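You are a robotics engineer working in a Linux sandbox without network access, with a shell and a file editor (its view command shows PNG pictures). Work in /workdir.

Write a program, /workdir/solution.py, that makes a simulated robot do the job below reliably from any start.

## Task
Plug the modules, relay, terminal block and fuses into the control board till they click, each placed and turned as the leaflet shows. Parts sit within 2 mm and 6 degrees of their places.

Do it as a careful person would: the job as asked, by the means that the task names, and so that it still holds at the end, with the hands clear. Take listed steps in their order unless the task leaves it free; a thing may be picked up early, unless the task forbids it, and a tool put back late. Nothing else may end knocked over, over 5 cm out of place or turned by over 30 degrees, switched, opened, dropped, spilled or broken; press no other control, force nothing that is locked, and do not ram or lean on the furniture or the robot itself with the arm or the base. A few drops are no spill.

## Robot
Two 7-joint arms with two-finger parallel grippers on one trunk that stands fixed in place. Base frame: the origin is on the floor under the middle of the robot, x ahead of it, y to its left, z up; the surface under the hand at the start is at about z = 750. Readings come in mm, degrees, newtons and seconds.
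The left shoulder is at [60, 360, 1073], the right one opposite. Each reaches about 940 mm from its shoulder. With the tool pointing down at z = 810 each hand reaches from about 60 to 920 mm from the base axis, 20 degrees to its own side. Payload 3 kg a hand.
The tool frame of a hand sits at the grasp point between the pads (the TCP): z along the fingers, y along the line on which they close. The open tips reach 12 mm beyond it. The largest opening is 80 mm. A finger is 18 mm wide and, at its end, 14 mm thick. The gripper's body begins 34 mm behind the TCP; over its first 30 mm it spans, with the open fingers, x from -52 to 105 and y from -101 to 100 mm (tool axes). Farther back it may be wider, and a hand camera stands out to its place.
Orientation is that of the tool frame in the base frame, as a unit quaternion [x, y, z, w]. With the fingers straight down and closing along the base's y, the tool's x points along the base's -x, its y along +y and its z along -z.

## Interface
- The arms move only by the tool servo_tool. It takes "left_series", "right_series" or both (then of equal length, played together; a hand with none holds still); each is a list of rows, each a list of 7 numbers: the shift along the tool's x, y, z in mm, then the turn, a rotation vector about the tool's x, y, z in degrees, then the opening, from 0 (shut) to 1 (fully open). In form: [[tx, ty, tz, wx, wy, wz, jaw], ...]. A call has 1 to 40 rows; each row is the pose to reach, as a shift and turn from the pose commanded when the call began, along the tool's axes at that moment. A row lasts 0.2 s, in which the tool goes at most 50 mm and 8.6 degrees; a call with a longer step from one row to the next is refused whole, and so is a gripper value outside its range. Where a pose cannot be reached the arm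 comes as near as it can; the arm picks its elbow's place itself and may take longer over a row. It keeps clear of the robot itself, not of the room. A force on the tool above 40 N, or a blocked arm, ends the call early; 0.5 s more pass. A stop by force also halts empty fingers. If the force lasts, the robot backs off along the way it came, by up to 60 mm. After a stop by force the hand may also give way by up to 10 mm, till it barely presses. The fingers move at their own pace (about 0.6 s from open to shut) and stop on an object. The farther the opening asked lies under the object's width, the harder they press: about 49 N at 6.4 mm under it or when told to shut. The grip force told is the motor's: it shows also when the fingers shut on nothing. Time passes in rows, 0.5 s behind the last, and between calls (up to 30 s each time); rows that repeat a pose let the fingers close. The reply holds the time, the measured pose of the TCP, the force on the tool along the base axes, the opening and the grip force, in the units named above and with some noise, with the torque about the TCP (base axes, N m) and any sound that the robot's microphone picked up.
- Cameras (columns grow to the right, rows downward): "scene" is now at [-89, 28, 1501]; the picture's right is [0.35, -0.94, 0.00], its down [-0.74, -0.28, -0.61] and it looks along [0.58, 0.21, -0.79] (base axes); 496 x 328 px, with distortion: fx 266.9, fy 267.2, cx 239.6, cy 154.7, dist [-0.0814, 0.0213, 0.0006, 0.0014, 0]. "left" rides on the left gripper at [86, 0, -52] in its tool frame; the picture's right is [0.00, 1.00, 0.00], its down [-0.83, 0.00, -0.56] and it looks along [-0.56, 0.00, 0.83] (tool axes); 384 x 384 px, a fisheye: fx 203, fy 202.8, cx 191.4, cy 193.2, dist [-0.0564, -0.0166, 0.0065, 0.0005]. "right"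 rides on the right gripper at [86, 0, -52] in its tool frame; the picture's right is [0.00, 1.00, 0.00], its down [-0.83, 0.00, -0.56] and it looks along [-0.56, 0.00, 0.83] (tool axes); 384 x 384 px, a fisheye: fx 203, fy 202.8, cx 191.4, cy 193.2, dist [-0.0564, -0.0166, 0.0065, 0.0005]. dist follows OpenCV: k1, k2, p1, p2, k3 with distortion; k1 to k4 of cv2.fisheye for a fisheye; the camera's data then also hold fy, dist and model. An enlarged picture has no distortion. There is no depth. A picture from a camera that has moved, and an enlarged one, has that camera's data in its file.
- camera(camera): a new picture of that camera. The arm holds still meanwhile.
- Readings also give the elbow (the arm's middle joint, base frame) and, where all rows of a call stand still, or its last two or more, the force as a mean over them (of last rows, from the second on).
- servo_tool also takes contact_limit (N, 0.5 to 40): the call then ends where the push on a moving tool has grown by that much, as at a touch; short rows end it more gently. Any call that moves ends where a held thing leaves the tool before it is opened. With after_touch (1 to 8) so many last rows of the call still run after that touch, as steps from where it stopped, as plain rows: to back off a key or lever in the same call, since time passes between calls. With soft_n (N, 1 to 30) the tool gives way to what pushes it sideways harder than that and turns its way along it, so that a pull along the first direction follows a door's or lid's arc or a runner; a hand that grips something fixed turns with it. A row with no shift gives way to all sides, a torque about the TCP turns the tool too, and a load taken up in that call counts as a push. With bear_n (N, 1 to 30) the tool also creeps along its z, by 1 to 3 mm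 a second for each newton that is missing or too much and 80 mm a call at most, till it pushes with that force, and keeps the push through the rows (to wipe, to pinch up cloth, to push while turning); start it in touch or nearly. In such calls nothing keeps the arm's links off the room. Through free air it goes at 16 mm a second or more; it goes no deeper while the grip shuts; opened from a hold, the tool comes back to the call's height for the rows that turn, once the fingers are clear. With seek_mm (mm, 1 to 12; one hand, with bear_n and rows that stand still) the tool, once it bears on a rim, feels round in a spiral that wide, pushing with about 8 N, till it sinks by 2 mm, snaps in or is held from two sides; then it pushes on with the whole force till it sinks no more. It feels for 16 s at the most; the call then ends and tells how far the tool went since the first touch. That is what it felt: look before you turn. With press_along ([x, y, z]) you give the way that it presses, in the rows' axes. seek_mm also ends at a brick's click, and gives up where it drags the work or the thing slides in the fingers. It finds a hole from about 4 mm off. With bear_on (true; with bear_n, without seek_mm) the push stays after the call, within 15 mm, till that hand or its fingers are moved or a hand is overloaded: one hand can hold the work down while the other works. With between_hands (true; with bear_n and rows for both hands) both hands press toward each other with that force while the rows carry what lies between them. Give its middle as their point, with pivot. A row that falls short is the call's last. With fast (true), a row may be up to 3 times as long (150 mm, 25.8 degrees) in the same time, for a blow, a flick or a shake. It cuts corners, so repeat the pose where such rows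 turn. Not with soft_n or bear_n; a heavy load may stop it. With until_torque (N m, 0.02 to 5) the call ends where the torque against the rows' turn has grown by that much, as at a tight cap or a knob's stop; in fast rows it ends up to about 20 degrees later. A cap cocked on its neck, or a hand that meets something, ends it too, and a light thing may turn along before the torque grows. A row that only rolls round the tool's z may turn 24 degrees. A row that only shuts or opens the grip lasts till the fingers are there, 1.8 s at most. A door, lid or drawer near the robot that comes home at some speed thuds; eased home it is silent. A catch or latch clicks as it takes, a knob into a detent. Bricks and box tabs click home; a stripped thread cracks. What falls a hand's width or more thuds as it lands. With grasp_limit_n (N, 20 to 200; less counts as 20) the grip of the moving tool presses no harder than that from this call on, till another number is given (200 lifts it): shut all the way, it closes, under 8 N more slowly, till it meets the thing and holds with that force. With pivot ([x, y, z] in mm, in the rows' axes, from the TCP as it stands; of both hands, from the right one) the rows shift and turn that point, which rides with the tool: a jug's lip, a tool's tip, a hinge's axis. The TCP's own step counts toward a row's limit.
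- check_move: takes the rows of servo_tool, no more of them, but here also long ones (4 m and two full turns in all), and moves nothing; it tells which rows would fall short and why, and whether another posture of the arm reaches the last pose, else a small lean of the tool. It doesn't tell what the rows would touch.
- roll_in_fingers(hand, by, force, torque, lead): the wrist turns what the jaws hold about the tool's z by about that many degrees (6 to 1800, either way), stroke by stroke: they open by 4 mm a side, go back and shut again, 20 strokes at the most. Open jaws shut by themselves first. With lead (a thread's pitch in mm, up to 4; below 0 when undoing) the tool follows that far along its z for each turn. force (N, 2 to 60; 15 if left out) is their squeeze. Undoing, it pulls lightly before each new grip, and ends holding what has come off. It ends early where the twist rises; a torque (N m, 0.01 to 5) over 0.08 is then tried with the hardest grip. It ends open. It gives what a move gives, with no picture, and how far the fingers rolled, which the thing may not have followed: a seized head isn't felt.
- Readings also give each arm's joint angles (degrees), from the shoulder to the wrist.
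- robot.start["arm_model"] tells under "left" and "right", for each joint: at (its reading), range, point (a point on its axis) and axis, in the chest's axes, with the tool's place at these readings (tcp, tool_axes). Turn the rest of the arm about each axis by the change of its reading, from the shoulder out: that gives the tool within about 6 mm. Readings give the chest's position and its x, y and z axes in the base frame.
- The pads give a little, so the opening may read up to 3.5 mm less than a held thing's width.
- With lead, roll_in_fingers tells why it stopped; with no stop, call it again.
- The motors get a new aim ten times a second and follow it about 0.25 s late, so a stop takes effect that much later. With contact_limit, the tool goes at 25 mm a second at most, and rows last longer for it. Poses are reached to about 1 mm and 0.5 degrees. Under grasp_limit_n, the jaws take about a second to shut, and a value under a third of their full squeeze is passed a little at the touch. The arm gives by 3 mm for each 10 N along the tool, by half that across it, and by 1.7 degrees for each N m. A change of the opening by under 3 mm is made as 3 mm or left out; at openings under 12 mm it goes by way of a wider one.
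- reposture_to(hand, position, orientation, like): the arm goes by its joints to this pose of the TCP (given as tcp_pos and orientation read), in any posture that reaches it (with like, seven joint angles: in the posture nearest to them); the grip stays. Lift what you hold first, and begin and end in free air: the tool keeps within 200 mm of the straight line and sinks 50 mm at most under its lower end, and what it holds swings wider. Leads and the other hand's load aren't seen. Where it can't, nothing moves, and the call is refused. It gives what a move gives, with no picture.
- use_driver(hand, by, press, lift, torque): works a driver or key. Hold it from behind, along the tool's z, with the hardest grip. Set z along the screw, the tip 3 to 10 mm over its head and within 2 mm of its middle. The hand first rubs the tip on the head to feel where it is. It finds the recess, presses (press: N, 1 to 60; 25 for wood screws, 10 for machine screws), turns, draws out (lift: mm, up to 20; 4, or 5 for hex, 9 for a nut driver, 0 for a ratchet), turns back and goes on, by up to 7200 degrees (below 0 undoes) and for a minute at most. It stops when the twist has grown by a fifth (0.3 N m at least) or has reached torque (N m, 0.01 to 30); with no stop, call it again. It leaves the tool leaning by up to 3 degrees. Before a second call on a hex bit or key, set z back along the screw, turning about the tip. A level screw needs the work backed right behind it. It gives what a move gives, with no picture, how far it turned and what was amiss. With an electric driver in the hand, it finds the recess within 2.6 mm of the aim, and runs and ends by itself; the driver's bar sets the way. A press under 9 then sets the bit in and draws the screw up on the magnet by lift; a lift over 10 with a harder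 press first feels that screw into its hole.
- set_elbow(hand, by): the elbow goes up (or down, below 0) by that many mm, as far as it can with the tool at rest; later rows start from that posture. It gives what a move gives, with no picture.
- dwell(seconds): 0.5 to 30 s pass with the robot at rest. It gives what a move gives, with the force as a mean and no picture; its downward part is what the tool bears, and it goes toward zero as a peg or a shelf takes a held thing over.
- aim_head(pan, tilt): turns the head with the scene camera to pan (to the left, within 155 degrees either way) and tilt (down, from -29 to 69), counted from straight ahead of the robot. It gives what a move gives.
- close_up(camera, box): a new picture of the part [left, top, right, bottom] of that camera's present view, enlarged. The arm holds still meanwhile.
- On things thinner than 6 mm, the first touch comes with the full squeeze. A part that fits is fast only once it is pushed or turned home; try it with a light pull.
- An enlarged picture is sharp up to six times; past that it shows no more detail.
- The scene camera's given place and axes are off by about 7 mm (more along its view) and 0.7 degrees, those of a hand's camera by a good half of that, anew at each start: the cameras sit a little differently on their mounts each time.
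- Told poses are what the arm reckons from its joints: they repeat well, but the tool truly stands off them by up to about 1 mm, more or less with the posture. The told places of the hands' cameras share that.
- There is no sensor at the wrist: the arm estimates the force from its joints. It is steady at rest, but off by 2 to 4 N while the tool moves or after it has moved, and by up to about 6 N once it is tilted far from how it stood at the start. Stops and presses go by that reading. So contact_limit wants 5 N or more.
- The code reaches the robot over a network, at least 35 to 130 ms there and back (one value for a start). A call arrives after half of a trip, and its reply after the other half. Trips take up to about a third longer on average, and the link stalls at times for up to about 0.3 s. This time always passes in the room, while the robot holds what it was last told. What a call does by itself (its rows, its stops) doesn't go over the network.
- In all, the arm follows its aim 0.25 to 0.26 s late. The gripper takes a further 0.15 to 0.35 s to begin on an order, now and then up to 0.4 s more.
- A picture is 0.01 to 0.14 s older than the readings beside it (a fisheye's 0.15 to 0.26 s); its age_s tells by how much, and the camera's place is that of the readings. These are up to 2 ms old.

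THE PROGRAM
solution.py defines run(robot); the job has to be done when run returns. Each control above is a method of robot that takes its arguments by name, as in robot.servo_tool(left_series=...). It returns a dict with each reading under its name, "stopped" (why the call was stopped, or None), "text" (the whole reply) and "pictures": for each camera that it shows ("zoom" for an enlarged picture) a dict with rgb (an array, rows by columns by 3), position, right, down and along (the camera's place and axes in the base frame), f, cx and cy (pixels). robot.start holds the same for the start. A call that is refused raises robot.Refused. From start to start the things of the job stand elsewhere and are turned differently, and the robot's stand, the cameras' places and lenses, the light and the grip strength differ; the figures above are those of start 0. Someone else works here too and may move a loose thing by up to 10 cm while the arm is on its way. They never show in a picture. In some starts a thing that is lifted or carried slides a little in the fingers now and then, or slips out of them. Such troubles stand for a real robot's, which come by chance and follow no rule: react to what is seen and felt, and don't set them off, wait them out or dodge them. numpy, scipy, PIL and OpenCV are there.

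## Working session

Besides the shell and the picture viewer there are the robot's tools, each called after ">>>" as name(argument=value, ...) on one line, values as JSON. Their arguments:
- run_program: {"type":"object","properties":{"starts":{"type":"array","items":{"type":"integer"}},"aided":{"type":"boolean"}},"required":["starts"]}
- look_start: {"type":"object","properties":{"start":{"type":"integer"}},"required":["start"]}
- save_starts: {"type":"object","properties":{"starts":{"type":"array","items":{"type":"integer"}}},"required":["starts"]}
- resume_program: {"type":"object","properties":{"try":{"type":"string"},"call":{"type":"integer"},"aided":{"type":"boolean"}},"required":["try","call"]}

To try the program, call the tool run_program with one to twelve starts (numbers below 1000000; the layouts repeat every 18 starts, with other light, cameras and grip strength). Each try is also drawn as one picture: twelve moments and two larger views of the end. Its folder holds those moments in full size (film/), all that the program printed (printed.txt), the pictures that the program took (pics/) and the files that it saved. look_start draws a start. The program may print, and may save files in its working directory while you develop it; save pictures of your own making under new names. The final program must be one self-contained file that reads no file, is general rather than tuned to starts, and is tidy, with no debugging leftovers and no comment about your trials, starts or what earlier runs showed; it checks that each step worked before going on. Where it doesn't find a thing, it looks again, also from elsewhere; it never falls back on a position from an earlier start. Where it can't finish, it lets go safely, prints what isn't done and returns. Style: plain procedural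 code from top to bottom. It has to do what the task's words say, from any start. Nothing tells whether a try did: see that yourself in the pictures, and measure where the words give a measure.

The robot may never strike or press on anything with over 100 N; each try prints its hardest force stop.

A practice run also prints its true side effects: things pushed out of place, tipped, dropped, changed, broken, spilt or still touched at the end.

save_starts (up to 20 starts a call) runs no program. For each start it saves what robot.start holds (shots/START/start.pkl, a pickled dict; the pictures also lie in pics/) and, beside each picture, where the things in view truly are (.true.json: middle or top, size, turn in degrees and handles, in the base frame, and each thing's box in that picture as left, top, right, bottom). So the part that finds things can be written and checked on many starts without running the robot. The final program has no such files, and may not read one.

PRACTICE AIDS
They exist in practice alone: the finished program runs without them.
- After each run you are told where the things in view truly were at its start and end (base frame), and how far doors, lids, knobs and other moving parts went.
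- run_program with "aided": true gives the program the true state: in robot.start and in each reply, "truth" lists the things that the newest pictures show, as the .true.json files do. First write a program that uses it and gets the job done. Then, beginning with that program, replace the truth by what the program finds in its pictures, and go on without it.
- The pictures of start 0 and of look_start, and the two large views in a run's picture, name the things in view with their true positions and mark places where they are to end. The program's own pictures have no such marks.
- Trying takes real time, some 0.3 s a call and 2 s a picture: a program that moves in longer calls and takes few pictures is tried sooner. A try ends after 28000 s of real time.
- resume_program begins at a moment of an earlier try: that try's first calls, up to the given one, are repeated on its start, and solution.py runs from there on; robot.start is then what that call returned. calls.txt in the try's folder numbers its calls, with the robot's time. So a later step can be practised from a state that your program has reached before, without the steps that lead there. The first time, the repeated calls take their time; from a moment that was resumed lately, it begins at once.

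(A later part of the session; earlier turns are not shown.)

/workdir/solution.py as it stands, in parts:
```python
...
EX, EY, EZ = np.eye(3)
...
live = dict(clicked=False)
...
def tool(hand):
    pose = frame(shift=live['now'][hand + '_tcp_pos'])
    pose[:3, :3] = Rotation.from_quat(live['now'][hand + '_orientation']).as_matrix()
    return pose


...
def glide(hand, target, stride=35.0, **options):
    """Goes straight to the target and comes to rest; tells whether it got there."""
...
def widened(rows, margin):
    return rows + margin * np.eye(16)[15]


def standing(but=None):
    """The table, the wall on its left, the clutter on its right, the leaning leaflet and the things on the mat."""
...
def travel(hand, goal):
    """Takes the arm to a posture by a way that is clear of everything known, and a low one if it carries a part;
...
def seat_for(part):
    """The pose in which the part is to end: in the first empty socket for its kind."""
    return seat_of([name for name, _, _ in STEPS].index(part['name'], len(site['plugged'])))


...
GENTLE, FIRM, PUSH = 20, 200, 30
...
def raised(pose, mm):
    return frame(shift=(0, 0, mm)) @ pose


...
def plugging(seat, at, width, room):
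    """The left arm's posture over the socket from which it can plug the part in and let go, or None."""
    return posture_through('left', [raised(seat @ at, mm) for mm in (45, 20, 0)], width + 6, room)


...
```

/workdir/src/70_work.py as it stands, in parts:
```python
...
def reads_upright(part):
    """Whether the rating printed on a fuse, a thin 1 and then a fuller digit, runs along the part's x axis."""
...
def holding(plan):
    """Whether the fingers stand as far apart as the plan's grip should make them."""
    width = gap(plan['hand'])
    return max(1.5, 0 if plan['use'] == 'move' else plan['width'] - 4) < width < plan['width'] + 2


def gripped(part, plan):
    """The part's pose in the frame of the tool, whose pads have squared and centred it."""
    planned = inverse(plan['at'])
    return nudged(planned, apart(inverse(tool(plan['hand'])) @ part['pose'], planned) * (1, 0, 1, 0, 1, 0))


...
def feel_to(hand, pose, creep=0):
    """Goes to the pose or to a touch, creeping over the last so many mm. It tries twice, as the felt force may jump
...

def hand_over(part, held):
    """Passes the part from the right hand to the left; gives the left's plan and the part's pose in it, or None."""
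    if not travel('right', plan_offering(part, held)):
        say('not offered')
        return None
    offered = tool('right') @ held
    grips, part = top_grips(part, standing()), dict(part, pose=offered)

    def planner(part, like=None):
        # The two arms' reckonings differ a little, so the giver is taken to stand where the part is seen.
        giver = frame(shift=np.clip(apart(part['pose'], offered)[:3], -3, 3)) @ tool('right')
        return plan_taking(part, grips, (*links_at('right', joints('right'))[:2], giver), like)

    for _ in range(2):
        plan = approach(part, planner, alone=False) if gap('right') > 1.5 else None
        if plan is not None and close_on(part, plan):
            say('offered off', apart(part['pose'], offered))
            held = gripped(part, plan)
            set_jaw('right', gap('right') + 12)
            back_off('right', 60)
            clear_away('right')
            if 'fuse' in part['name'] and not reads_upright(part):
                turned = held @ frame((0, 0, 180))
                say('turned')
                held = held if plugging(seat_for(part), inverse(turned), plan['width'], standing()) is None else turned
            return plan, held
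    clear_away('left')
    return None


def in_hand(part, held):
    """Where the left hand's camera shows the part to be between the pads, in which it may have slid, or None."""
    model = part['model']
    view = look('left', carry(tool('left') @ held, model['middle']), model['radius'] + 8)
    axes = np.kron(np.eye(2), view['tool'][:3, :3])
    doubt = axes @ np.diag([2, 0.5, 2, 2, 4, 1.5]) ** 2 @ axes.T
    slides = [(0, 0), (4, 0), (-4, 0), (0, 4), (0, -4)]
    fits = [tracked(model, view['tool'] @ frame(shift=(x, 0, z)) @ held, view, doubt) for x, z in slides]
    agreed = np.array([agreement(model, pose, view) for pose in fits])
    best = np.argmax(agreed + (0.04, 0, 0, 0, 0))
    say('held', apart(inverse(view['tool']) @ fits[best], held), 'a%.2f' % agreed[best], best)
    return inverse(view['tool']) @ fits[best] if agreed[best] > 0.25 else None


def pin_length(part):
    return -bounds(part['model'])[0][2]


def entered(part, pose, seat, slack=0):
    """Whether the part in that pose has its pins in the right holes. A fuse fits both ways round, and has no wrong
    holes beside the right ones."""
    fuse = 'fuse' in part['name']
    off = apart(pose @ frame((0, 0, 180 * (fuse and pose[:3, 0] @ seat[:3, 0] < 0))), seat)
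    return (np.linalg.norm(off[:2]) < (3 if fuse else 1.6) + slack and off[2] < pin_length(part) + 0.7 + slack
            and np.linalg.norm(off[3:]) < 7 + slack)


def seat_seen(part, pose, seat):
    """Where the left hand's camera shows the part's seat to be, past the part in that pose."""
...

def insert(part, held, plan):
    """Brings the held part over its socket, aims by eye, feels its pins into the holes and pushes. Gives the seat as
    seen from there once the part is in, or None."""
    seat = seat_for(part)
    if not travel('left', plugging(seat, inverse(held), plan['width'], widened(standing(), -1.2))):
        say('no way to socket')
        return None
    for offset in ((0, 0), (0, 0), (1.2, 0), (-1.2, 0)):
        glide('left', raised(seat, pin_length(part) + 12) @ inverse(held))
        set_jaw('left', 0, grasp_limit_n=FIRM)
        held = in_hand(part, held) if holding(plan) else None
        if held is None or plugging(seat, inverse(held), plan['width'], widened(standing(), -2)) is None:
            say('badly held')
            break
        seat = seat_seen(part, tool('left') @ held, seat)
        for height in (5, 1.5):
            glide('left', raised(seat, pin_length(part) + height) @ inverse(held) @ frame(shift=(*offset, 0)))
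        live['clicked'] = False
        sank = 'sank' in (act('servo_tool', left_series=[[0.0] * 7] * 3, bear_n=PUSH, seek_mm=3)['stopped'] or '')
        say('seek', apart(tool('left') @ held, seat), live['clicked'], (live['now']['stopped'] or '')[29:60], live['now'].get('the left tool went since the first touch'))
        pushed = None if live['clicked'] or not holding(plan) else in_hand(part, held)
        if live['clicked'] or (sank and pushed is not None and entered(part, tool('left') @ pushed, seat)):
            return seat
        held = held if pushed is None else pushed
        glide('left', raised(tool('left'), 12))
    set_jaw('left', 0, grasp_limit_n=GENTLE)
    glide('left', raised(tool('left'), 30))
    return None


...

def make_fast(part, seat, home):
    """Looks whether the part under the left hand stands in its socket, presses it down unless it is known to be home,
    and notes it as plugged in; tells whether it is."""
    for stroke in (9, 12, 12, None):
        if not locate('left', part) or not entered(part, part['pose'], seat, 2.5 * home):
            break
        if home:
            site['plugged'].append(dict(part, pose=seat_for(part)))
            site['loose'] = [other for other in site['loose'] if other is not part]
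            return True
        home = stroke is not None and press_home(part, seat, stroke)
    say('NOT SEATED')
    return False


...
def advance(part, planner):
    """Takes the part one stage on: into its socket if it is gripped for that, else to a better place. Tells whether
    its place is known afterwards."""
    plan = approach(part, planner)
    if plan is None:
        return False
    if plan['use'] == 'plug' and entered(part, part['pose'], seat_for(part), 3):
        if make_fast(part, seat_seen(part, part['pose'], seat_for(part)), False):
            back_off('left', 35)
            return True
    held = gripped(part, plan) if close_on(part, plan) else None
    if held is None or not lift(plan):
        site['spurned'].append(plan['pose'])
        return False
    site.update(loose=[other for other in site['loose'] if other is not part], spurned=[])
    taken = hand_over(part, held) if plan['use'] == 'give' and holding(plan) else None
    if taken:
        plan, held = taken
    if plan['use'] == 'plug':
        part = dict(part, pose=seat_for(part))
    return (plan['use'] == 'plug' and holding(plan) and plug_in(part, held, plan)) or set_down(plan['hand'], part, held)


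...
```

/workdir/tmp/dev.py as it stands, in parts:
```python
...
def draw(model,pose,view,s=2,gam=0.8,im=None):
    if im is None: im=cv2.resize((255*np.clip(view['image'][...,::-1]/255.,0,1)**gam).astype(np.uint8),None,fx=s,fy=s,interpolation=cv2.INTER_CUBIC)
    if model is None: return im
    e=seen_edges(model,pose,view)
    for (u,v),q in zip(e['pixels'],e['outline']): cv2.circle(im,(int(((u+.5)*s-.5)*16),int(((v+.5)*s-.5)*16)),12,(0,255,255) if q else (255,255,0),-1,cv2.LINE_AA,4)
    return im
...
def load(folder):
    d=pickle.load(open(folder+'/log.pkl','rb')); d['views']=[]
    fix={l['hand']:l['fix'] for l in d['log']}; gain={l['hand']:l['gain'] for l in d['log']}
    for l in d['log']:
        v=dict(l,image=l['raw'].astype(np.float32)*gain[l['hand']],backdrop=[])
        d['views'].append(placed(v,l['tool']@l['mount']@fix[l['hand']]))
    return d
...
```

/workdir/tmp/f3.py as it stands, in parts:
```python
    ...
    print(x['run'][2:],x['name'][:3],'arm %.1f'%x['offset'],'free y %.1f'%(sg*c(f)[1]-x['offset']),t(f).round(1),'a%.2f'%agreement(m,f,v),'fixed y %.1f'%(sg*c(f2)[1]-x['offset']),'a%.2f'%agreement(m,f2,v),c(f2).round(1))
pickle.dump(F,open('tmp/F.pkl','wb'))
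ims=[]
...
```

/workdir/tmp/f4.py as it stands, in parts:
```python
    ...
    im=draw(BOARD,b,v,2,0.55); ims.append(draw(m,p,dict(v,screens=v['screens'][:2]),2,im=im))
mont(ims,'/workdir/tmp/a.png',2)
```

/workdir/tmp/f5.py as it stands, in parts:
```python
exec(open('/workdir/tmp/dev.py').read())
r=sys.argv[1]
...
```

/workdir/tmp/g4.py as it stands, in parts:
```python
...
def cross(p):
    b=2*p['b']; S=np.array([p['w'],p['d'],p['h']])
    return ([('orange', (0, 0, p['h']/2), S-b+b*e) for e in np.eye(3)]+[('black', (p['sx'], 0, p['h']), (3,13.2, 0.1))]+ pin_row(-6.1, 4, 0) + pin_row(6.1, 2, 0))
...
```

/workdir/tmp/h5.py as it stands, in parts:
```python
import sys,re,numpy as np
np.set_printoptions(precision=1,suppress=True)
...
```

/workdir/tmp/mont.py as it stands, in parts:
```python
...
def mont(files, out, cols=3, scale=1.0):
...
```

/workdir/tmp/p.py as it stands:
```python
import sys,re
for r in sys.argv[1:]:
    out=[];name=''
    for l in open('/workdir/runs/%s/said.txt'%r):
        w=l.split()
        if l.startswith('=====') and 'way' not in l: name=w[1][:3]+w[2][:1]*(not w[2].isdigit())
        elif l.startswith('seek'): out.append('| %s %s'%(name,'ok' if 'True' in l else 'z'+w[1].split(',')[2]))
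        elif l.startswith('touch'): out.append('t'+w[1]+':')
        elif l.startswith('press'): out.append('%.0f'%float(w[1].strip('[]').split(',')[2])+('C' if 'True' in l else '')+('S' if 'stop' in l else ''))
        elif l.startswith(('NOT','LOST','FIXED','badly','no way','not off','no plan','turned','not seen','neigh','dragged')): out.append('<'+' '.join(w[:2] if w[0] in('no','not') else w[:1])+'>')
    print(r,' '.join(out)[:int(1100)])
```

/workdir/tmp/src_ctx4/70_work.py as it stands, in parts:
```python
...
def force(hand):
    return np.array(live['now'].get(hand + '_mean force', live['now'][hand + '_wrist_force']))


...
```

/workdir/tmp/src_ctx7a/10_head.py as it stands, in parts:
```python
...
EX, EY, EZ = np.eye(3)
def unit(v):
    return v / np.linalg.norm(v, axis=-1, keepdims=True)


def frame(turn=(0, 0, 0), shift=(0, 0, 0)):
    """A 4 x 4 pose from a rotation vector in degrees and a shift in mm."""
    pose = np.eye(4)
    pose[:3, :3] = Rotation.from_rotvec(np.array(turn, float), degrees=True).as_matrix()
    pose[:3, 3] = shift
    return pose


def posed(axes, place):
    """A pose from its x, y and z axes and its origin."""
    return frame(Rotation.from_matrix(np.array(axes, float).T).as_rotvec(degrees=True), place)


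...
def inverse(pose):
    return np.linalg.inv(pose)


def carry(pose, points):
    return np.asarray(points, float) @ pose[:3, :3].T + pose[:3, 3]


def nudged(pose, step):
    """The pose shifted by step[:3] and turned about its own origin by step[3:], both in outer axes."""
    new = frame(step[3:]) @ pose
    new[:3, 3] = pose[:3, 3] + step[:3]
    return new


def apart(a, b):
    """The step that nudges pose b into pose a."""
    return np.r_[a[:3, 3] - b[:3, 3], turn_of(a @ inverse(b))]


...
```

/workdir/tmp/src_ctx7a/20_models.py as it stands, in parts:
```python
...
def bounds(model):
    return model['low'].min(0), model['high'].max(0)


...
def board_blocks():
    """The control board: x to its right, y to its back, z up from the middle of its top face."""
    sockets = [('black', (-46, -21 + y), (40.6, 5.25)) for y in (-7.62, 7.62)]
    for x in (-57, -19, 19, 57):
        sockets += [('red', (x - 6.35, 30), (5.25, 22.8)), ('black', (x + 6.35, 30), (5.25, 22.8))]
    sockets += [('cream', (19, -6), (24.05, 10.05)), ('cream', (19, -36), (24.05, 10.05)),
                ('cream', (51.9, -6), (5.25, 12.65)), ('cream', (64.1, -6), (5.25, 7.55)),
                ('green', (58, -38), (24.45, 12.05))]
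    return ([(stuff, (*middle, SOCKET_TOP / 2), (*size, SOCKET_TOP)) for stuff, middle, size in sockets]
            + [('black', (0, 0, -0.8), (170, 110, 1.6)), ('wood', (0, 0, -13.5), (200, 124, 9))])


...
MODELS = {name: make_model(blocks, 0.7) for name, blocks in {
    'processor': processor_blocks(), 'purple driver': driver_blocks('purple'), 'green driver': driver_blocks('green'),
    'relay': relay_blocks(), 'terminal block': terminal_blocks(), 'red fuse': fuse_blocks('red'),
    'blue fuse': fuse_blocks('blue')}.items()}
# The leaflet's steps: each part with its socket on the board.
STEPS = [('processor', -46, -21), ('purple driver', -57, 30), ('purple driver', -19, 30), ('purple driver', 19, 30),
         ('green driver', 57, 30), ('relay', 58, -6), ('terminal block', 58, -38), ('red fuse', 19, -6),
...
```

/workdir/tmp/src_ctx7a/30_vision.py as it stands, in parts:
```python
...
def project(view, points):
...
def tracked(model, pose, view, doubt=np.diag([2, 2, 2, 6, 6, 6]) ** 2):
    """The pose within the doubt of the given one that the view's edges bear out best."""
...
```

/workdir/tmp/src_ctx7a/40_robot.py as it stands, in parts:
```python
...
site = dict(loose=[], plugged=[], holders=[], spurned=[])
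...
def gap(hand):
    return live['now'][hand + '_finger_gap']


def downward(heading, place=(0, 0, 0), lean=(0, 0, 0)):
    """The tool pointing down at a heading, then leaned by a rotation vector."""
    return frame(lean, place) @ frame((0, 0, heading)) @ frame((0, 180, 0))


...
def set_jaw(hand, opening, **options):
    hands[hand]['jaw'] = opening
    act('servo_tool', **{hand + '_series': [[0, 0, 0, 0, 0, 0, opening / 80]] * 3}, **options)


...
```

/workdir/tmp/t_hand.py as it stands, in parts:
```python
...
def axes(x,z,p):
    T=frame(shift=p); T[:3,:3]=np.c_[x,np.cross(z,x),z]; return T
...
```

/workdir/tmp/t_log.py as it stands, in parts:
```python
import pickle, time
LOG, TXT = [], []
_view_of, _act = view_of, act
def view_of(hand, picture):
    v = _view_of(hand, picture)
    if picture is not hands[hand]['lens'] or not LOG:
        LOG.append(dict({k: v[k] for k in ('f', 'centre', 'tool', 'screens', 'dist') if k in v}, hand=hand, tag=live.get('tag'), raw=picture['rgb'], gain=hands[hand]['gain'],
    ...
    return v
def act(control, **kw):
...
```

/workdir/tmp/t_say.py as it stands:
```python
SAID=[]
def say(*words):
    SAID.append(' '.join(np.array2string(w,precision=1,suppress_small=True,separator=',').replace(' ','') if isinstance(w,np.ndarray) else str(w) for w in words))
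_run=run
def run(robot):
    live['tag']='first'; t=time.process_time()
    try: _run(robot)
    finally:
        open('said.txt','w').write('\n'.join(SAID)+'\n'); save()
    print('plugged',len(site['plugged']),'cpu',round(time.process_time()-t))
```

```bash
cd /workdir; cp -r src tmp/src_ctx8a; python3 - <<'E'
import re
p='src/20_models.py'; s=open(p).read()
s=s.replace("(-46, -21 + y)","(-46, -22 + y)").replace("('processor', -46, -21)","('processor', -46, -22)")
open(p,'w').write(s)

p='src/40_robot.py'; s=open(p).read()
s=s.replace("spurned=[])\nhands","spurned=[], mismatches=[])\nhands")
open(p,'w').write(s)

p='src/70_work.py'; s=open(p).read()
s=s.replace('''def hand_over(part, held):''','''def is_fuse(part):
    return part['name'].endswith('fuse')


def squared(part, offered):
    """A fuse's pose as it is offered. Seen end on, it shows neither its pitch nor its place along its length, so these
    are taken from the giver's pads, allowing for the mismatch between the arms that the other parts have shown."""
    head, along = bounds(part['model'])[1] * EZ, offered[:3, 0] * np.sign(offered[:3, 0] @ part['pose'][:3, 0])
    twist = np.degrees(np.cross(part['pose'][:3, 0], along))
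    if np.linalg.norm(twist) > 7 or not site['mismatches']:
        return part['pose']
    pose = nudged(part['pose'] @ frame(shift=head), np.r_[0, 0, 0, twist])
    ray = unit(pose[:3, 3] - part['view']['pose'][:3, 3])
    miss = (carry(offered, head) + np.median(site['mismatches'], axis=0) - pose[:3, 3]) @ along
    say('squared', twist, round(miss, 1))
    return frame(shift=ray * np.clip(miss / (ray @ along), -4, 4)) @ pose @ frame(shift=-head)


def hand_over(part, held):''')
s=s.replace('''            held = gripped(part, plan)
            set_jaw('right', gap('right') + 12)''','''            if is_fuse(part):
                part['pose'] = squared(part, offered)
            else:
                site['mismatches'].append(apart(part['pose'], offered)[:3])
            held = gripped(part, plan)
            set_jaw('right', gap('right') + 12)''')
s=s.replace("if 'fuse' in part['name'] and not reads_upright(part):","if is_fuse(part) and not reads_upright(part):")
s=s.replace('''    doubt = axes @ np.diag([2, 0.5, 2, 2, 4, 1.5]) ** 2 @ axes.T
    slides = [(0, 0), (4, 0), (-4, 0), (0, 4), (0, -4)]
''','''    doubt = axes @ np.diag([0.15, 0.5, 2, 1, 0.3, 1.5] if is_fuse(part) else [2, 0.5, 2, 2, 4, 1.5]) ** 2 @ axes.T
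    slides = [(0, 0), (0, 3), (0, -3)] + [(4, 0), (-4, 0)] * (not is_fuse(part))
''')
s=s.replace("best = np.argmax(agreed + (0.04, 0, 0, 0, 0))","best = np.argmax(agreed + 0.04 * (np.arange(len(fits)) == 0))")
open(p,'w').write(s)
E
cat > tmp/f6.py <<'E'
exec(open('/workdir/tmp/dev.py').read())
F=pickle.load(open('tmp/F.pkl','rb'))
def img(v): return dict(v,image=v['raw'].astype(np.float32)*v['gain'])
def say(*a): print(*[np.round(x,1) if isinstance(x,np.ndarray) else x for x in a],end=' ')
ims=[]
for n,x in enumerate(F):
    v=img(x['near']); R=x['R']; m=MODELS[x['name']]
    f=tracked(m,x['fit'],v)
    off=posed([R[:3,1],np.cross(-R[:3,0],R[:3,1]),-R[:3,0]],carry(R,(-4,0,11)))
    site['mismatches']=[np.array([x['offset'],0,0])]
    part=dict(name=x['name'],model=m,pose=f,view=v)
    print(x['run'][2:].replace('start',''),x['name'][:3],end=' ')
    sq=squared(part,off)
    # left tool at the grip = near tool advanced to the planned place for the free fit
    L=f@downward(0,(0,0,19.3)); 
    if L[:3,0]@v['tool'][:3,0]<0: L=f@downward(180,(0,0,19.3))
    held=inverse(L)@sq
    h=img(x['hand']); look=lambda *a:h; tool=lambda hand:h['tool']
    g=in_hand(part,held); print()
    if n%4==0 and g is not None:
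        im=draw(m,h['tool']@g,h,4); c=(project(h,carry(h['tool']@g,(0,0,7)))*4).astype(int); ims.append(im[max(c[1]-520,0):max(c[1]-520,0)+900,c[0]-125:c[0]+125])
mont(ims,'/workdir/tmp/a.png',6)
E
python3 tmp/f6.py | tr -s ' '
```

```text
3_1 red squared [ 0. -1.4 1.1] 1.0 held [-0. -0.2 -0.4 -0.1 0. -0.2] a0.66 0 
3_1 blu squared [ 0. -1.9 1.2] 1.0 held [-0. -0.1 0.6 -0.4 -0. -0.7] a0.43 0 
3_11 red squared [ 0. -1.5 1.2] 0.4 held [-0. -0.2 -0. 0.3 -0. -0.1] a0.57 0 
3_11 blu squared [-0. -1.4 1.3] -0.3 held [ 0. -0.1 0.4 0.2 -0. 0. ] a0.52 0 
3_12 red squared [ 0. -1.2 1.1] 0.2 held [-0. 0.1 -0.6 -0.2 0. 0.1] a0.57 0 
3_12 blu squared [ 0. -1.7 2.3] 0.8 held [-0. 0.1 -0. -0.1 -0. 0.1] a0.56 0 
4_2 red squared [ 0. -1.2 1.5] 0.3 held [-0. -0.1 -0.3 0.6 0. 0.2] a0.58 0 
4_4 red squared [-0. -1.8 1.5] -0.4 held [-0. -0.3 0.4 0.4 -0. -0. ] a0.52 0 
4_4 blu squared [-0. -1.5 1.4] -0.2 held [-0. -0.2 -0.5 0.5 -0. 0. ] a0.51 0 
4_7 red squared [-0. -1.1 1.3] -0.3 held [-0. -0.1 -0.8 0.2 0. 0. ] a0.54 0 
4_7 blu squared [ 0. -1.3 1.7] -0.2 held [-0. -0.2 -0.3 0.1 0. -0.4] a0.45 0 
5_10 red squared [ 0. -1.7 1.5] -0.4 held [-0. -0.1 -0.1 -0.1 0. -0.1] a0.49 0 
5_10 blu squared [ 0. -1.4 1.4] -0.1 held [-0. -0.3 -0.2 0. -0. -0.5] a0.50 0 
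5_14 red squared [ 0. -1. 1.6] 0.7 held [-0. 0.4 0.2 -0.6 -0. 0.3] a0.49 0 
5_14 blu squared [ 0. -1.2 2. ] 0.4 held [-0. 0.3 -0.9 -0.2 -0. 0.3] a0.49 0 
5_14 blu squared [ 0. -1.4 2. ] 0.7 held [ 0. 0.2 1.5 -0. -0. 0.3] a0.58 0 
5_15 red squared [ 0. -1.3 1.1] -0.6 held [-0. -0.1 0.1 -0.3 0. -0.4] a0.46 0 
5_15 blu squared [-0. -1.5 0.9] -0.4 held [-0. -0.2 -0.8 -0.1 -0. -0.4] a0.49 0 
5_2 red squared [ 0. -1.6 1.6] 0.3 held [-0. -0.3 0.7 0.4 -0. -0.1] a0.54 0 
5_3 red squared [-0. -1.1 1. ] -0.4 held [-0. -0.1 0.6 0.1 0. -0.1] a0.56 0 
5_3 blu squared [ 0. -1.2 1.1] 0.3 held [-0. -0. 0.7 -0.3 -0. -0.1] a0.61 0 
5_5 red squared [-0. -2.3 2.5] -1.7 held [-0. 0.1 -0.6 -0.1 0. -0.2] a0.33 0 
5_5 red squared [-0. -1.8 1.9] -1.0 held [-0. 0.2 -0. -0.1 -0. 0.1] a0.48 0 
5_5 blu squared [ 0. -2.5 2.1] -1.2 held [-0. 0. -0.3 -0.2 -0. -0. ] a0.49 0 
```

View /workdir/tmp/a.png

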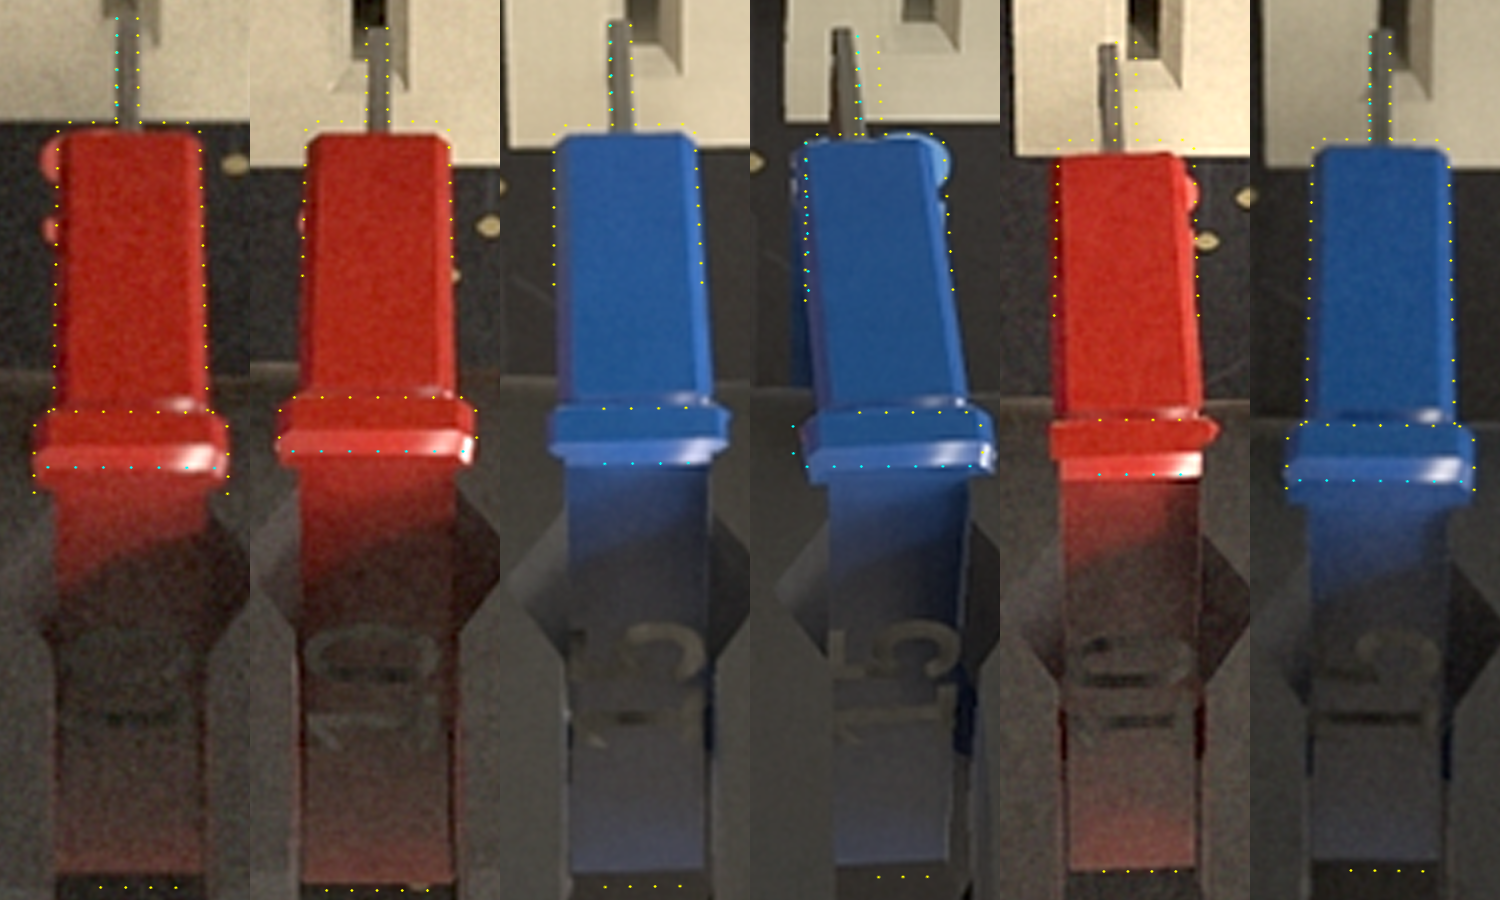

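```bash
cd /workdir; python3 - <<'E'
p='src/70_work.py'; s=open(p).read()
s=s.replace("[0.15, 0.5, 2, 1, 0.3, 1.5]","[0.15, 0.5, 2, 3, 0.3, 1.5]")
a=s.index('def insert(part'); b=s.index('def make_fast')
s=s[:a]+'''def force():
    return np.array(live['now']['left_wrist_force'])


def push_down(aim, free, stroke):
    """Pushes down with the left hand, harder step by step, and ends with a firm stroke of so many mm unless a click
    comes first. The arm bends aside under the load, so each step steers it back over the aim; it leaves off if the
    tool strays all the same. free is the force that is read in free air."""
    axes, gone, first = tool('left')[:3, :3], np.zeros(3), None
    for _ in range(12):
        stray = (tool('left')[:3, 3] - aim - 0.13 * (force() - free))[:2]
        first = stray if first is None else first
        if np.linalg.norm(stray) > max(2.5, np.linalg.norm(first) + 1):
            say('STRAYED')
            return
        bend = np.clip((stray - first - gone[:2]) / max(-gone[2], 3), -0.4, 0.4)
        last = np.linalg.norm(force()) > 30
        shift = np.r_[-bend, -1] * (stroke if last else 2.6) - np.r_[stray, 0]
        gone += shift
        reply = act('servo_tool', left_series=[[*map(float, share * shift @ axes), 0, 0, 0, 0] for share in (0.5, 1, 1)])
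        say('press', force() - free, tool('left')[:3, 3] - aim, live['clicked'], reply['stopped'] and 'stop')
        if last or live['clicked'] or reply['stopped']:
            return


def seek(push, mm):
    """Feels round for the holes and pushes; tells whether the part sank into any."""
    return 'sank' in (act('servo_tool', left_series=[[0.0] * 7] * 3, bear_n=push, seek_mm=mm)['stopped'] or '')


def ease_in(goal, deep):
    """Puts a fuse into its slot, where the tool has the goal pose. It keels over if it is pushed aside, so it is
    only felt in lightly, till it is that deep, and then pushed straight. Tells whether it went nearly home."""
    free = force()
    feel_to('left', raised(goal, 2), 9)
    say('felt', apart(tool('left'), goal))
    sank = apart(tool('left'), goal)[2] > deep and seek(9, 2)
    say('sought', apart(tool('left'), goal), sank, live['now'].get('the left tool went since the first touch'))
    if not live['clicked'] and (sank or apart(tool('left'), goal)[2] <= deep):
        push_down(carry(goal, carry(inverse(goal), tool('left')[:3, 3]) * EX), free, 9)
    return apart(tool('left'), goal)[2] < 2


def insert(part, held, plan):
    """Brings the held part over its socket, aims by eye, feels its pins into the holes and pushes. Gives the seat as
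    seen from there once the part is in, or None."""
    seat, pins = seat_for(part), pin_length(part)
    if not travel('left', plugging(seat, inverse(held), plan['width'], widened(standing(), -1.2))):
        say('no way to socket')
        return None
    for offset in (0, 0, 1.2, -1.2):
        glide('left', raised(seat, pins + 12) @ inverse(held))
        set_jaw('left', 0, grasp_limit_n=FIRM)
        held = in_hand(part, held) if holding(plan) else None
        if held is None or plugging(seat, inverse(held), plan['width'], widened(standing(), -2)) is None:
            say('badly held')
            break
        seat = seat_seen(part, tool('left') @ held, seat)
        goal = seat @ inverse(held) @ frame(shift=offset * EX)
        for height in (5, 1.5):
            glide('left', raised(goal, pins + height))
        live['clicked'] = False
        sank = ease_in(goal, pins - 1) if is_fuse(part) else seek(PUSH, 3)
        say('seek', apart(tool('left') @ held, seat), live['clicked'], (live['now']['stopped'] or '')[29:60], live['now'].get('the left tool went since the first touch'))
        pushed = None if live['clicked'] or not holding(plan) else in_hand(part, held)
        if live['clicked'] or (sank and pushed is not None and entered(part, tool('left') @ pushed, seat)):
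            return seat
        held = held if pushed is None else pushed
        glide('left', raised(tool('left'), 12))
    set_jaw('left', 0, grasp_limit_n=GENTLE)
    glide('left', raised(tool('left'), 30))
    return None


def press_home(part, seat, stroke):
    """Presses on the top of a part that stands in its socket with the shut fingertips. Tells whether it clicked, or
    lay so low that it was home already."""
    over, model = tool('left'), part['model']
    top = model['high'][np.abs(model['low'] + model['high'])[:, 0] < 20, 2].max()
    set_jaw('left', 0)
    live['clicked'], free = False, force()
    feel_to('left', posed(over[:3, :3].T, carry(seat, (2, 0, top + 11))), 9)
    low = carry(inverse(seat) @ tool('left'), 12 * EZ)[2] < top + 0.8
    say('touch', round(carry(inverse(seat) @ tool('left'), 12 * EZ)[2] - top, 1))
    push_down(tool('left')[:3, 3], free, 0 if low else stroke)
    glide('left', over)
    return live['clicked'] or low


'''+s[b:]
s=s.replace('''    fuse = 'fuse' in part['name']
''','''    fuse = is_fuse(part)
''')
open(p,'w').write(s)
p='tmp/p.py'; s=open(p).read()
s=s.replace("+('C' if 'True' in l else '')","+'/%.1f'%np.hypot(*eval(w[2])[:2])*(len(w)>4)+('C' if 'True' in l else '')").replace("import sys,re","import sys,re,numpy as np")
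s=s.replace("elif l.startswith('touch')","elif l.startswith(('felt','sought')): out.append(w[0][0]+'%.1f,%.1f,%.1f'%tuple(eval(w[1])[:3]))\n        elif l.startswith('touch')").replace("'NOT',","'NOT','STRAY',")
open(p,'w').write(s)
E
sed -n '/^def plug_in/,/^def lift/p' src/70_work.py; grep -n "stroke" src/70_work.py | head; tmp/build.sh tmp/t_log.py tmp/t_say.py; python3 -c "import ast;ast.parse(open('solution.py').read())"; python3 -m pyflakes solution.py 2>&1 | head
```

```text
def plug_in(part, held, plan):
    """Plugs the held part in, lets go, and sees to it that it sits; tells whether the hand is rid of it."""
    seat = insert(part, held, plan)
    if seat is None:
        return False
    hands['left']['jaw'] = gap('left') + 8
    act('servo_tool', left_series=rows_for('left', [raised(tool('left'), -1)] * 4))
    glide('left', raised(tool('left'), 35))
    site['loose'].append(dict(part, pose=seat))
    make_fast(site['loose'][-1], seat, live['clicked'])
    glide('left', raised(tool('left'), 25))
    return True


def lift(plan):
230:def push_down(aim, free, stroke):
231:    """Pushes down with the left hand, harder step by step, and ends with a firm stroke of so many mm unless a click
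243:        shift = np.r_[-bend, -1] * (stroke if last else 2.6) - np.r_[stray, 0]
300:def press_home(part, seat, stroke):
310:    push_down(tool('left')[:3, 3], free, 0 if low else stroke)
318:    for stroke in (9, 12, 12, None):
325:        home = stroke is not None and press_home(part, seat, stroke)
1864 solution.py
python3.13: No module named pyflakes
```

```bash
cd /workdir; python3 - <<'E'
p='src/70_work.py'; s=open(p).read()
a=s.index('def push_down'); b=s.index('def seek(')
s=s[:a]+'''def push_down(aim, free, stroke):
    """Pushes down with the left hand, harder step by step, and ends with a firm stroke of so many mm unless a click
    comes first. The arm bends aside under the load, so each step steers it back over the aim; it leaves off if the
    tool strays all the same. free is the force that is read in free air."""
    start, gone, strays = tool('left'), np.zeros(3), []
    for _ in range(12):
        strays.append((tool('left')[:3, 3] - aim - 0.13 * (force() - free))[:2])
        if np.linalg.norm(strays[-1]) > max(2.5, np.linalg.norm(strays[0]) + 1):
            say('STRAYED')
            break
        bend = np.clip((strays[-1] - strays[0] - gone[:2]) / max(-gone[2], 3), -0.4, 0.4)
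        last = np.linalg.norm(force()) > 30
        shift = np.r_[-bend, -1] * (stroke if last else 2.6) - np.r_[strays[-1], 0]
        gone += shift
        stopped = shift_shut(shift @ start[:3, :3])
        say('press', force() - free, tool('left')[:3, 3] - aim, live['clicked'], stopped and 'stop')
        if stopped:
            return
        if last or live['clicked']:
            break
    shift_shut((tool('left')[:3, 3] - start[:3, 3] - gone) @ start[:3, :3])


'''+s[b:]
s=s.replace('''def push_down(''','''def shift_shut(shift):
    """Shifts the pose that the shut left hand aims at along the tool's axes; tells why it was stopped, if it was."""
    return act('servo_tool', left_series=[[*map(float, share * shift), 0, 0, 0, 0] for share in (0.5, 1, 1)])['stopped']


def push_down(''',1)
open(p,'w').write(s)
E
tmp/build.sh tmp/t_log.py tmp/t_say.py; python3 -c "import ast;ast.parse(open('solution.py').read())"
```

```text
1871 solution.py
```

>>> run_program(starts=[2,0,6,8,9,13,16,17])

```text
start 2: the program ran to its end; ended at 1012 s after 644 calls; force stops 1, the hardest at 40 N; side effects: none; picture: runs/026_start2/film.png
truly, at the start (base frame, mm): purple driver module middle [571.0, 405.0, 759.0], turned 178.0 degrees; purple driver module middle [603.0, 249.0, 759.0], turned -54.0 degrees; purple driver module middle [619.0, 353.0, 759.0], turned -163.0 degrees; green driver module middle [587.0, 175.0, 759.0], turned -42.0 degrees; processor module middle [610.0, 101.0, 760.0], turned -118.0 degrees; red blade fuse middle [566.0, 337.0, 754.0], turned 7.0 degrees; blue blade fuse middle [632.0, 198.0, 762.0], turned -60.0 degrees; orange relay middle [542.0, 258.0, 760.0], turned 27.0 degrees; terminal block middle [733.0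, 51.0, 763.0], turned -150.0 degrees; glue bottle cap middle [670.0, -170.0, 901.0], turned -90.0 degrees; glue bottle middle [670.0, -170.0, 821.0], turned -90.0 degrees; parts holder middle [750.0, 86.0, 759.0], turned -109.0 degrees
truly, at the end (base frame, mm): purple driver module middle [727.0, 261.0, 783.0], turned -90.0 degrees; purple driver module middle [727.0, 337.0, 783.0], turned -90.0 degrees; purple driver module middle [727.0, 299.0, 783.0], turned -90.0 degrees; green driver module middle [727.0, 223.0, 783.0], turned -90.0 degrees; processor module middle [675.0, 327.0, 780.0], turned -90.0 degrees; red blade fuse middle [691.0, 261.0, 781.0], turned -90.0 degrees; blue blade fuse middle [661.0, 261.0, 781.0], turned -90.0 degrees; orange relay middle [691.0, 222.0, 783.0], turned -90.0 degrees; terminal block middle [659.0, 222.0, 781.0], turned -90.0 degrees; glue bottle cap middle [670.0, -170.0, 901.0], turned -90.0 degrees; glue bottle middle [670.0, -170.0, 821.0], turned -90.0 degrees
All parts are plugged in.
plugged 9 cpu 165

start 0: the program ran to its end; ended at 976 s after 621 calls; force stops 1, the hardest at 40 N; side effects: none; picture: runs/026_start0/film.png
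truly, at the start (base frame, mm): purple driver module middle [532.0, 488.0, 759.0], turned 51.0 degrees; purple driver module middle [444.0, 463.0, 759.0], turned -137.0 degrees; purple driver module middle [339.0, 136.0, 759.0], turned 132.0 degrees; green driver module middle [384.0, 377.0, 759.0], turned 56.0 degrees; processor module middle [349.0, 195.0, 760.0], turned 10.0 degrees; red blade fuse middle [401.0, 147.0, 754.0], turned 13.0 degrees; blue blade fuse middle [542.0, 162.0, 759.0], turned -171.0 degrees; orange relay middle [334.0, 270.0, 760.0], turned 79.0 degrees; terminal block middle [556.0, 218.0, 762.0], turned -66.0 degrees; glue bottle cap middle [470.0, -120.0, 901.0], turned -90.0 degrees; glue bottle middle [470.0, -120.0, 821.0], turned -90.0 degrees; parts holder middle [496.0, 133.0, 759.0], turned -96.0 degrees; desk lamp middle [851.0, -150.0, 978.0], turned -60.0 degrees; control board leaflet middle [746.0, 334.0, 885.0], turned -107.0 degrees
truly, at the end (base frame, mm): purple driver module middle [527.0, 311.0, 783.0], turned -90.0 degrees; purple driver module middle [527.0, 349.0, 783.0], turned -90.0 degrees; purple driver module middle [527.0, 387.0, 783.0], turned -90.0 degrees; green driver module middle [527.0, 273.0, 783.0], turned -90.0 degrees; processor module middle [475.0, 377.0, 780.0], turned -90.0 degrees; red blade fuse middle [491.0, 311.0, 781.0], turned -90.0 degrees; blue blade fuse middle [461.0, 311.0, 781.0], turned -89.0 degrees; orange relay middle [491.0, 272.0, 783.0], turned -90.0 degrees; terminal block middle [459.0, 272.0, 781.0], turned -90.0 degrees; glue bottle cap middle [470.0, -120.0, 901.0], turned -90.0 degrees; glue bottle middle [470.0, -120.0, 821.0], turned -90.0 degrees
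All parts are plugged in.
plugged 9 cpu 166

start 6: the program ran to its end; ended at 870 s after 568 calls; force stops 0; side effects: none; picture: runs/026_start6/film.png
truly, at the start (base frame, mm): purple driver module middle [549.0, 501.0, 759.0], turned -104.0 degrees; purple driver module middle [402.0, 142.0, 759.0], turned -32.0 degrees; purple driver module middle [470.0, 350.0, 759.0], turned 70.0 degrees; green driver module middle [399.0, 67.0, 759.0], turned 1.0 degrees; processor module middle [446.0, 228.0, 760.0], turned 69.0 degrees; red blade fuse middle [584.0, 158.0, 759.0], turned 120.0 degrees; blue blade fuse middle [457.0, 500.0, 754.0], turned 25.0 degrees; orange relay middle [596.0, 218.0, 760.0], turned -77.0 degrees; terminal block middle [390.0, 318.0, 758.0], turned 89.0 degrees; glue bottle cap middle [520.0, -120.0, 901.0], turned -90.0 degrees; glue bottle middle [520.0, -120.0, 821.0], turned -90.0 degrees; parts holder middle [540.0, 130.0, 759.0], turned -90.0 degrees; control board leaflet middle [782.0, 290.0, 885.0], turned -84.0 degrees
truly, at the end (base frame, mm): purple driver module middle [549.0, 501.0, 759.0], turned -104.0 degrees; purple driver module middle [577.0, 387.0, 783.0], turned -90.0 degrees; purple driver module middle [619.0, 350.0, 763.0], turned -89.0 degrees; green driver module middle [399.0, 67.0, 759.0], turned 1.0 degrees; processor module middle [525.0, 377.0, 780.0], turned -91.0 degrees; red blade fuse middle [584.0, 158.0, 759.0], turned 120.0 degrees; blue blade fuse middle [457.0, 500.0, 754.0], turned 25.0 degrees; orange relay middle [596.0, 218.0, 760.0], turned -77.0 degrees; terminal block middle [390.0, 318.0, 758.0], turned 89.0 degrees; glue bottle cap middle [520.0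, -120.0, 901.0], turned -90.0 degrees; glue bottle middle [520.0, -120.0, 821.0], turned -90.0 degrees
Not plugged in: purple driver, purple driver, green driver, relay, terminal block, red fuse, blue fuse
plugged 2 cpu 320

start 8: the program ran to its end; ended at 1326 s after 833 calls; force stops 0; side effects: none; picture: runs/026_start8/film.png
truly, at the start (base frame, mm): purple driver module middle [415.0, 300.0, 759.0], turned -116.0 degrees; purple driver module middle [337.0, 272.0, 759.0], turned -76.0 degrees; purple driver module middle [451.0, 462.0, 759.0], turned -59.0 degrees; green driver module middle [351.0, 196.0, 759.0], turned -43.0 degrees; processor module middle [346.0, 105.0, 760.0], turned 151.0 degrees; red blade fuse middle [397.0, 82.0, 754.0], turned 119.0 degrees; blue blade fuse middle [454.0, 211.0, 754.0], turned 97.0 degrees; orange relay middle [392.0, 360.0, 760.0], turned -81.0 degrees; terminal block middle [482.0, 149.0, 763.0], turned -46.0 degrees; glue bottle cap middle [470.0, -120.0, 901.0], turned -90.0 degrees; glue bottle middle [470.0, -120.0, 821.0], turned -90.0 degrees; parts holder middle [492.0, 136.0, 759.0], turned -95.0 degrees; control board leaflet middle [701.0, 288.0, 885.0], turned -90.0 degrees; desk lamp middle [851.0, -150.0, 978.0], turned -60.0 degrees
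truly, at the end (base frame, mm): purple driver module middle [527.0, 349.0, 783.0], turned -90.0 degrees; purple driver module middle [527.0, 387.0, 783.0], turned -90.0 degrees; purple driver module middle [527.0, 311.0, 783.0], turned -90.0 degrees; green driver module middle [527.0, 273.0, 783.0], turned -90.0 degrees; processor module middle [475.0, 377.0, 780.0], turned -90.0 degrees; red blade fuse middle [491.0, 311.0, 781.0], turned -91.0 degrees; blue blade fuse middle [461.0, 311.0, 781.0], turned -89.0 degrees; orange relay middle [491.0, 272.0, 783.0], turned -90.0 degrees; terminal block middle [459.0, 272.0, 781.0], turned -90.0 degrees; glue bottle cap middle [470.0, -120.0, 901.0], turned -90.0 degrees; glue bottle middle [470.0, -120.0, 821.0], turned -90.0 degrees
All parts are plugged in.
plugged 9 cpu 241

start 9: the program ran to its end; ended at 1022 s after 640 calls; force stops 0; side effects: none; picture: runs/026_start9/film.png
truly, at the start (base frame, mm): purple driver module middle [451.0, 204.0, 759.0], turned 30.0 degrees; purple driver module middle [446.0, 400.0, 759.0], turned -1.0 degrees; purple driver module middle [625.0, 269.0, 759.0], turned -139.0 degrees; green driver module middle [453.0, 280.0, 759.0], turned -10.0 degrees; processor module middle [470.0, 458.0, 760.0], turned -86.0 degrees; red blade fuse middle [391.0, 190.0, 754.0], turned 85.0 degrees; blue blade fuse middle [461.0, 510.0, 754.0], turned -94.0 degrees; orange relay middle [629.0, 105.0, 760.0], turned -96.0 degrees; terminal block middle [577.0, 203.0, 758.0], turned 65.0 degrees; glue bottle cap middle [520.0, -120.0, 901.0], turned -90.0 degrees; glue bottle middle [520.0, -120.0, 821.0], turned -90.0 degrees; parts holder middle [537.0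, 140.0, 759.0], turned -90.0 degrees
truly, at the end (base frame, mm): purple driver module middle [577.0, 387.0, 783.0], turned -90.0 degrees; purple driver module middle [577.0, 311.0, 783.0], turned -90.0 degrees; purple driver module middle [577.0, 349.0, 783.0], turned -90.0 degrees; green driver module middle [577.0, 273.0, 783.0], turned -89.0 degrees; processor module middle [525.0, 377.0, 780.0], turned -90.0 degrees; red blade fuse middle [541.0, 311.0, 781.0], turned -91.0 degrees; blue blade fuse middle [511.0, 311.0, 781.0], turned -91.0 degrees; orange relay middle [541.0, 272.0, 783.0], turned -90.0 degrees; terminal block middle [509.0, 272.0, 781.0], turned -90.0 degrees; glue bottle cap middle [520.0, -120.0, 901.0], turned -90.0 degrees; glue bottle middle [520.0, -120.0, 821.0], turned -90.0 degrees
All parts are plugged in.
plugged 9 cpu 163

start 13: the program ran to its end; ended at 909 s after 572 calls; force stops 2, the hardest at 40 N; side effects: none; picture: runs/026_start13/film.png
truly, at the start (base frame, mm): purple driver module middle [354.0, 400.0, 759.0], turned 0.0 degrees; purple driver module middle [417.0, 453.0, 759.0], turned 65.0 degrees; purple driver module middle [340.0, 208.0, 759.0], turned -145.0 degrees; green driver module middle [388.0, 198.0, 759.0], turned 176.0 degrees; processor module middle [382.0, 291.0, 760.0], turned 163.0 degrees; red blade fuse middle [368.0, 344.0, 754.0], turned 106.0 degrees; blue blade fuse middle [327.0, 531.0, 754.0], turned -33.0 degrees; orange relay middle [380.0, 157.0, 760.0], turned 89.0 degrees; terminal block middle [492.0, 267.0, 758.0], turned 94.0 degrees; glue bottle cap middle [470.0, -70.0, 901.0], turned -90.0 degrees; glue bottle middle [470.0, -70.0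, 821.0], turned -90.0 degrees; parts holder middle [487.0, 190.0, 759.0], turned -90.0 degrees; control board leaflet middle [723.0, 384.0, 885.0], turned -78.0 degrees
truly, at the end (base frame, mm): purple driver module middle [527.0, 399.0, 783.0], turned -90.0 degrees; purple driver module middle [527.0, 361.0, 783.0], turned -90.0 degrees; purple driver module middle [527.0, 437.0, 783.0], turned -90.0 degrees; green driver module middle [527.0, 323.0, 783.0], turned -90.0 degrees; processor module middle [475.0, 427.0, 780.0], turned -90.0 degrees; red blade fuse middle [491.0, 361.0, 781.0], turned -90.0 degrees; blue blade fuse middle [461.0, 361.0, 781.0], turned -90.0 degrees; orange relay middle [491.0, 322.0, 783.0], turned -90.0 degrees; terminal block middle [459.0, 322.0, 781.0], turned -90.0 degrees; glue bottle cap middle [470.0, -70.0, 901.0], turned -90.0 degrees; glue bottle middle [470.0, -70.0, 821.0], turned -90.0 degrees
All parts are plugged in.
plugged 9 cpu 169

start 16: the program ran to its end; ended at 1069 s after 678 calls; force stops 1, the hardest at 40 N; side effects: none; picture: runs/026_start16/film.png
truly, at the start (base frame, mm): purple driver module middle [439.0, 216.0, 759.0], turned 48.0 degrees; purple driver module middle [344.0, 297.0, 759.0], turned -29.0 degrees; purple driver module middle [580.0, 170.0, 759.0], turned 71.0 degrees; green driver module middle [354.0, 161.0, 759.0], turned -171.0 degrees; processor module middle [402.0, 327.0, 760.0], turned -53.0 degrees; red blade fuse middle [407.0, 390.0, 754.0], turned -70.0 degrees; blue blade fuse middle [342.0, 86.0, 754.0], turned 73.0 degrees; orange relay middle [364.0, 255.0, 760.0], turned 123.0 degrees; terminal block middle [596.0, 303.0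, 758.0], turned 15.0 degrees; glue bottle cap middle [470.0, -120.0, 901.0], turned -90.0 degrees; glue bottle middle [470.0, -120.0, 821.0], turned -90.0 degrees; parts holder middle [487.0, 140.0, 759.0], turned -90.0 degrees; control board leaflet middle [750.0, 357.0, 885.0], turned -90.0 degrees
truly, at the end (base frame, mm): purple driver module middle [527.0, 387.0, 783.0], turned -90.0 degrees; purple driver module middle [527.0, 349.0, 783.0], turned -90.0 degrees; purple driver module middle [527.0, 311.0, 783.0], turned -90.0 degrees; green driver module middle [527.0, 273.0, 783.0], turned -90.0 degrees; processor module middle [475.0, 377.0, 781.0], turned -90.0 degrees; red blade fuse middle [491.0, 311.0, 781.0], turned -90.0 degrees; blue blade fuse middle [461.0, 311.0, 781.0], turned -90.0 degrees; orange relay middle [491.0, 272.0, 783.0], turned -90.0 degrees; terminal block middle [459.0, 272.0, 781.0], turned -90.0 degrees; glue bottle cap middle [470.0, -120.0, 901.0], turned -90.0 degrees; glue bottle middle [470.0, -120.0, 821.0], turned -90.0 degrees
All parts are plugged in.
plugged 9 cpu 133

start 17: the program ran to its end; ended at 1033 s after 648 calls; force stops 2, the hardest at 40 N; side effects: none; picture: runs/026_start17/film.png
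truly, at the start (base frame, mm): purple driver module middle [471.0, 551.0, 759.0], turned -9.0 degrees; purple driver module middle [427.0, 571.0, 759.0], turned -30.0 degrees; purple driver module middle [433.0, 264.0, 759.0], turned -128.0 degrees; green driver module middle [471.0, 430.0, 759.0], turned -28.0 degrees; processor module middle [375.0, 279.0, 760.0], turned 100.0 degrees; red blade fuse middle [410.0, 200.0, 754.0], turned -3.0 degrees; blue blade fuse middle [628.0, 249.0, 754.0], turned 120.0 degrees; orange relay middle [417.0, 330.0, 760.0], turned -57.0 degrees; terminal block middle [426.0, 483.0, 758.0], turned -82.0 degrees; glue bottle cap middle [520.0, -70.0, 901.0], turned -90.0 degrees; glue bottle middle [520.0, -70.0, 821.0], turned -90.0 degrees; parts holder middle [537.0, 190.0, 759.0], turned -90.0 degrees; control board leaflet middle [788.0, 351.0, 885.0], turned -86.0 degrees
truly, at the end (base frame, mm): purple driver module middle [577.0, 399.0, 783.0], turned -90.0 degrees; purple driver module middle [577.0, 361.0, 783.0], turned -90.0 degrees; purple driver module middle [577.0, 437.0, 783.0], turned -90.0 degrees; green driver module middle [577.0, 323.0, 783.0], turned -90.0 degrees; processor module middle [525.0, 427.0, 781.0], turned -90.0 degrees; red blade fuse middle [541.0, 361.0, 781.0], turned -90.0 degrees; blue blade fuse middle [511.0, 361.0, 781.0], turned -90.0 degrees; orange relay middle [541.0, 322.0, 783.0], turned -90.0 degrees; terminal block middle [509.0, 322.0, 781.0], turned -90.0 degrees; glue bottle cap middle [520.0, -70.0, 901.0], turned -90.0 degrees; glue bottle middle [520.0, -70.0, 821.0], turned -90.0 degrees
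All parts are plugged in.
plugged 9 cpu 157
```

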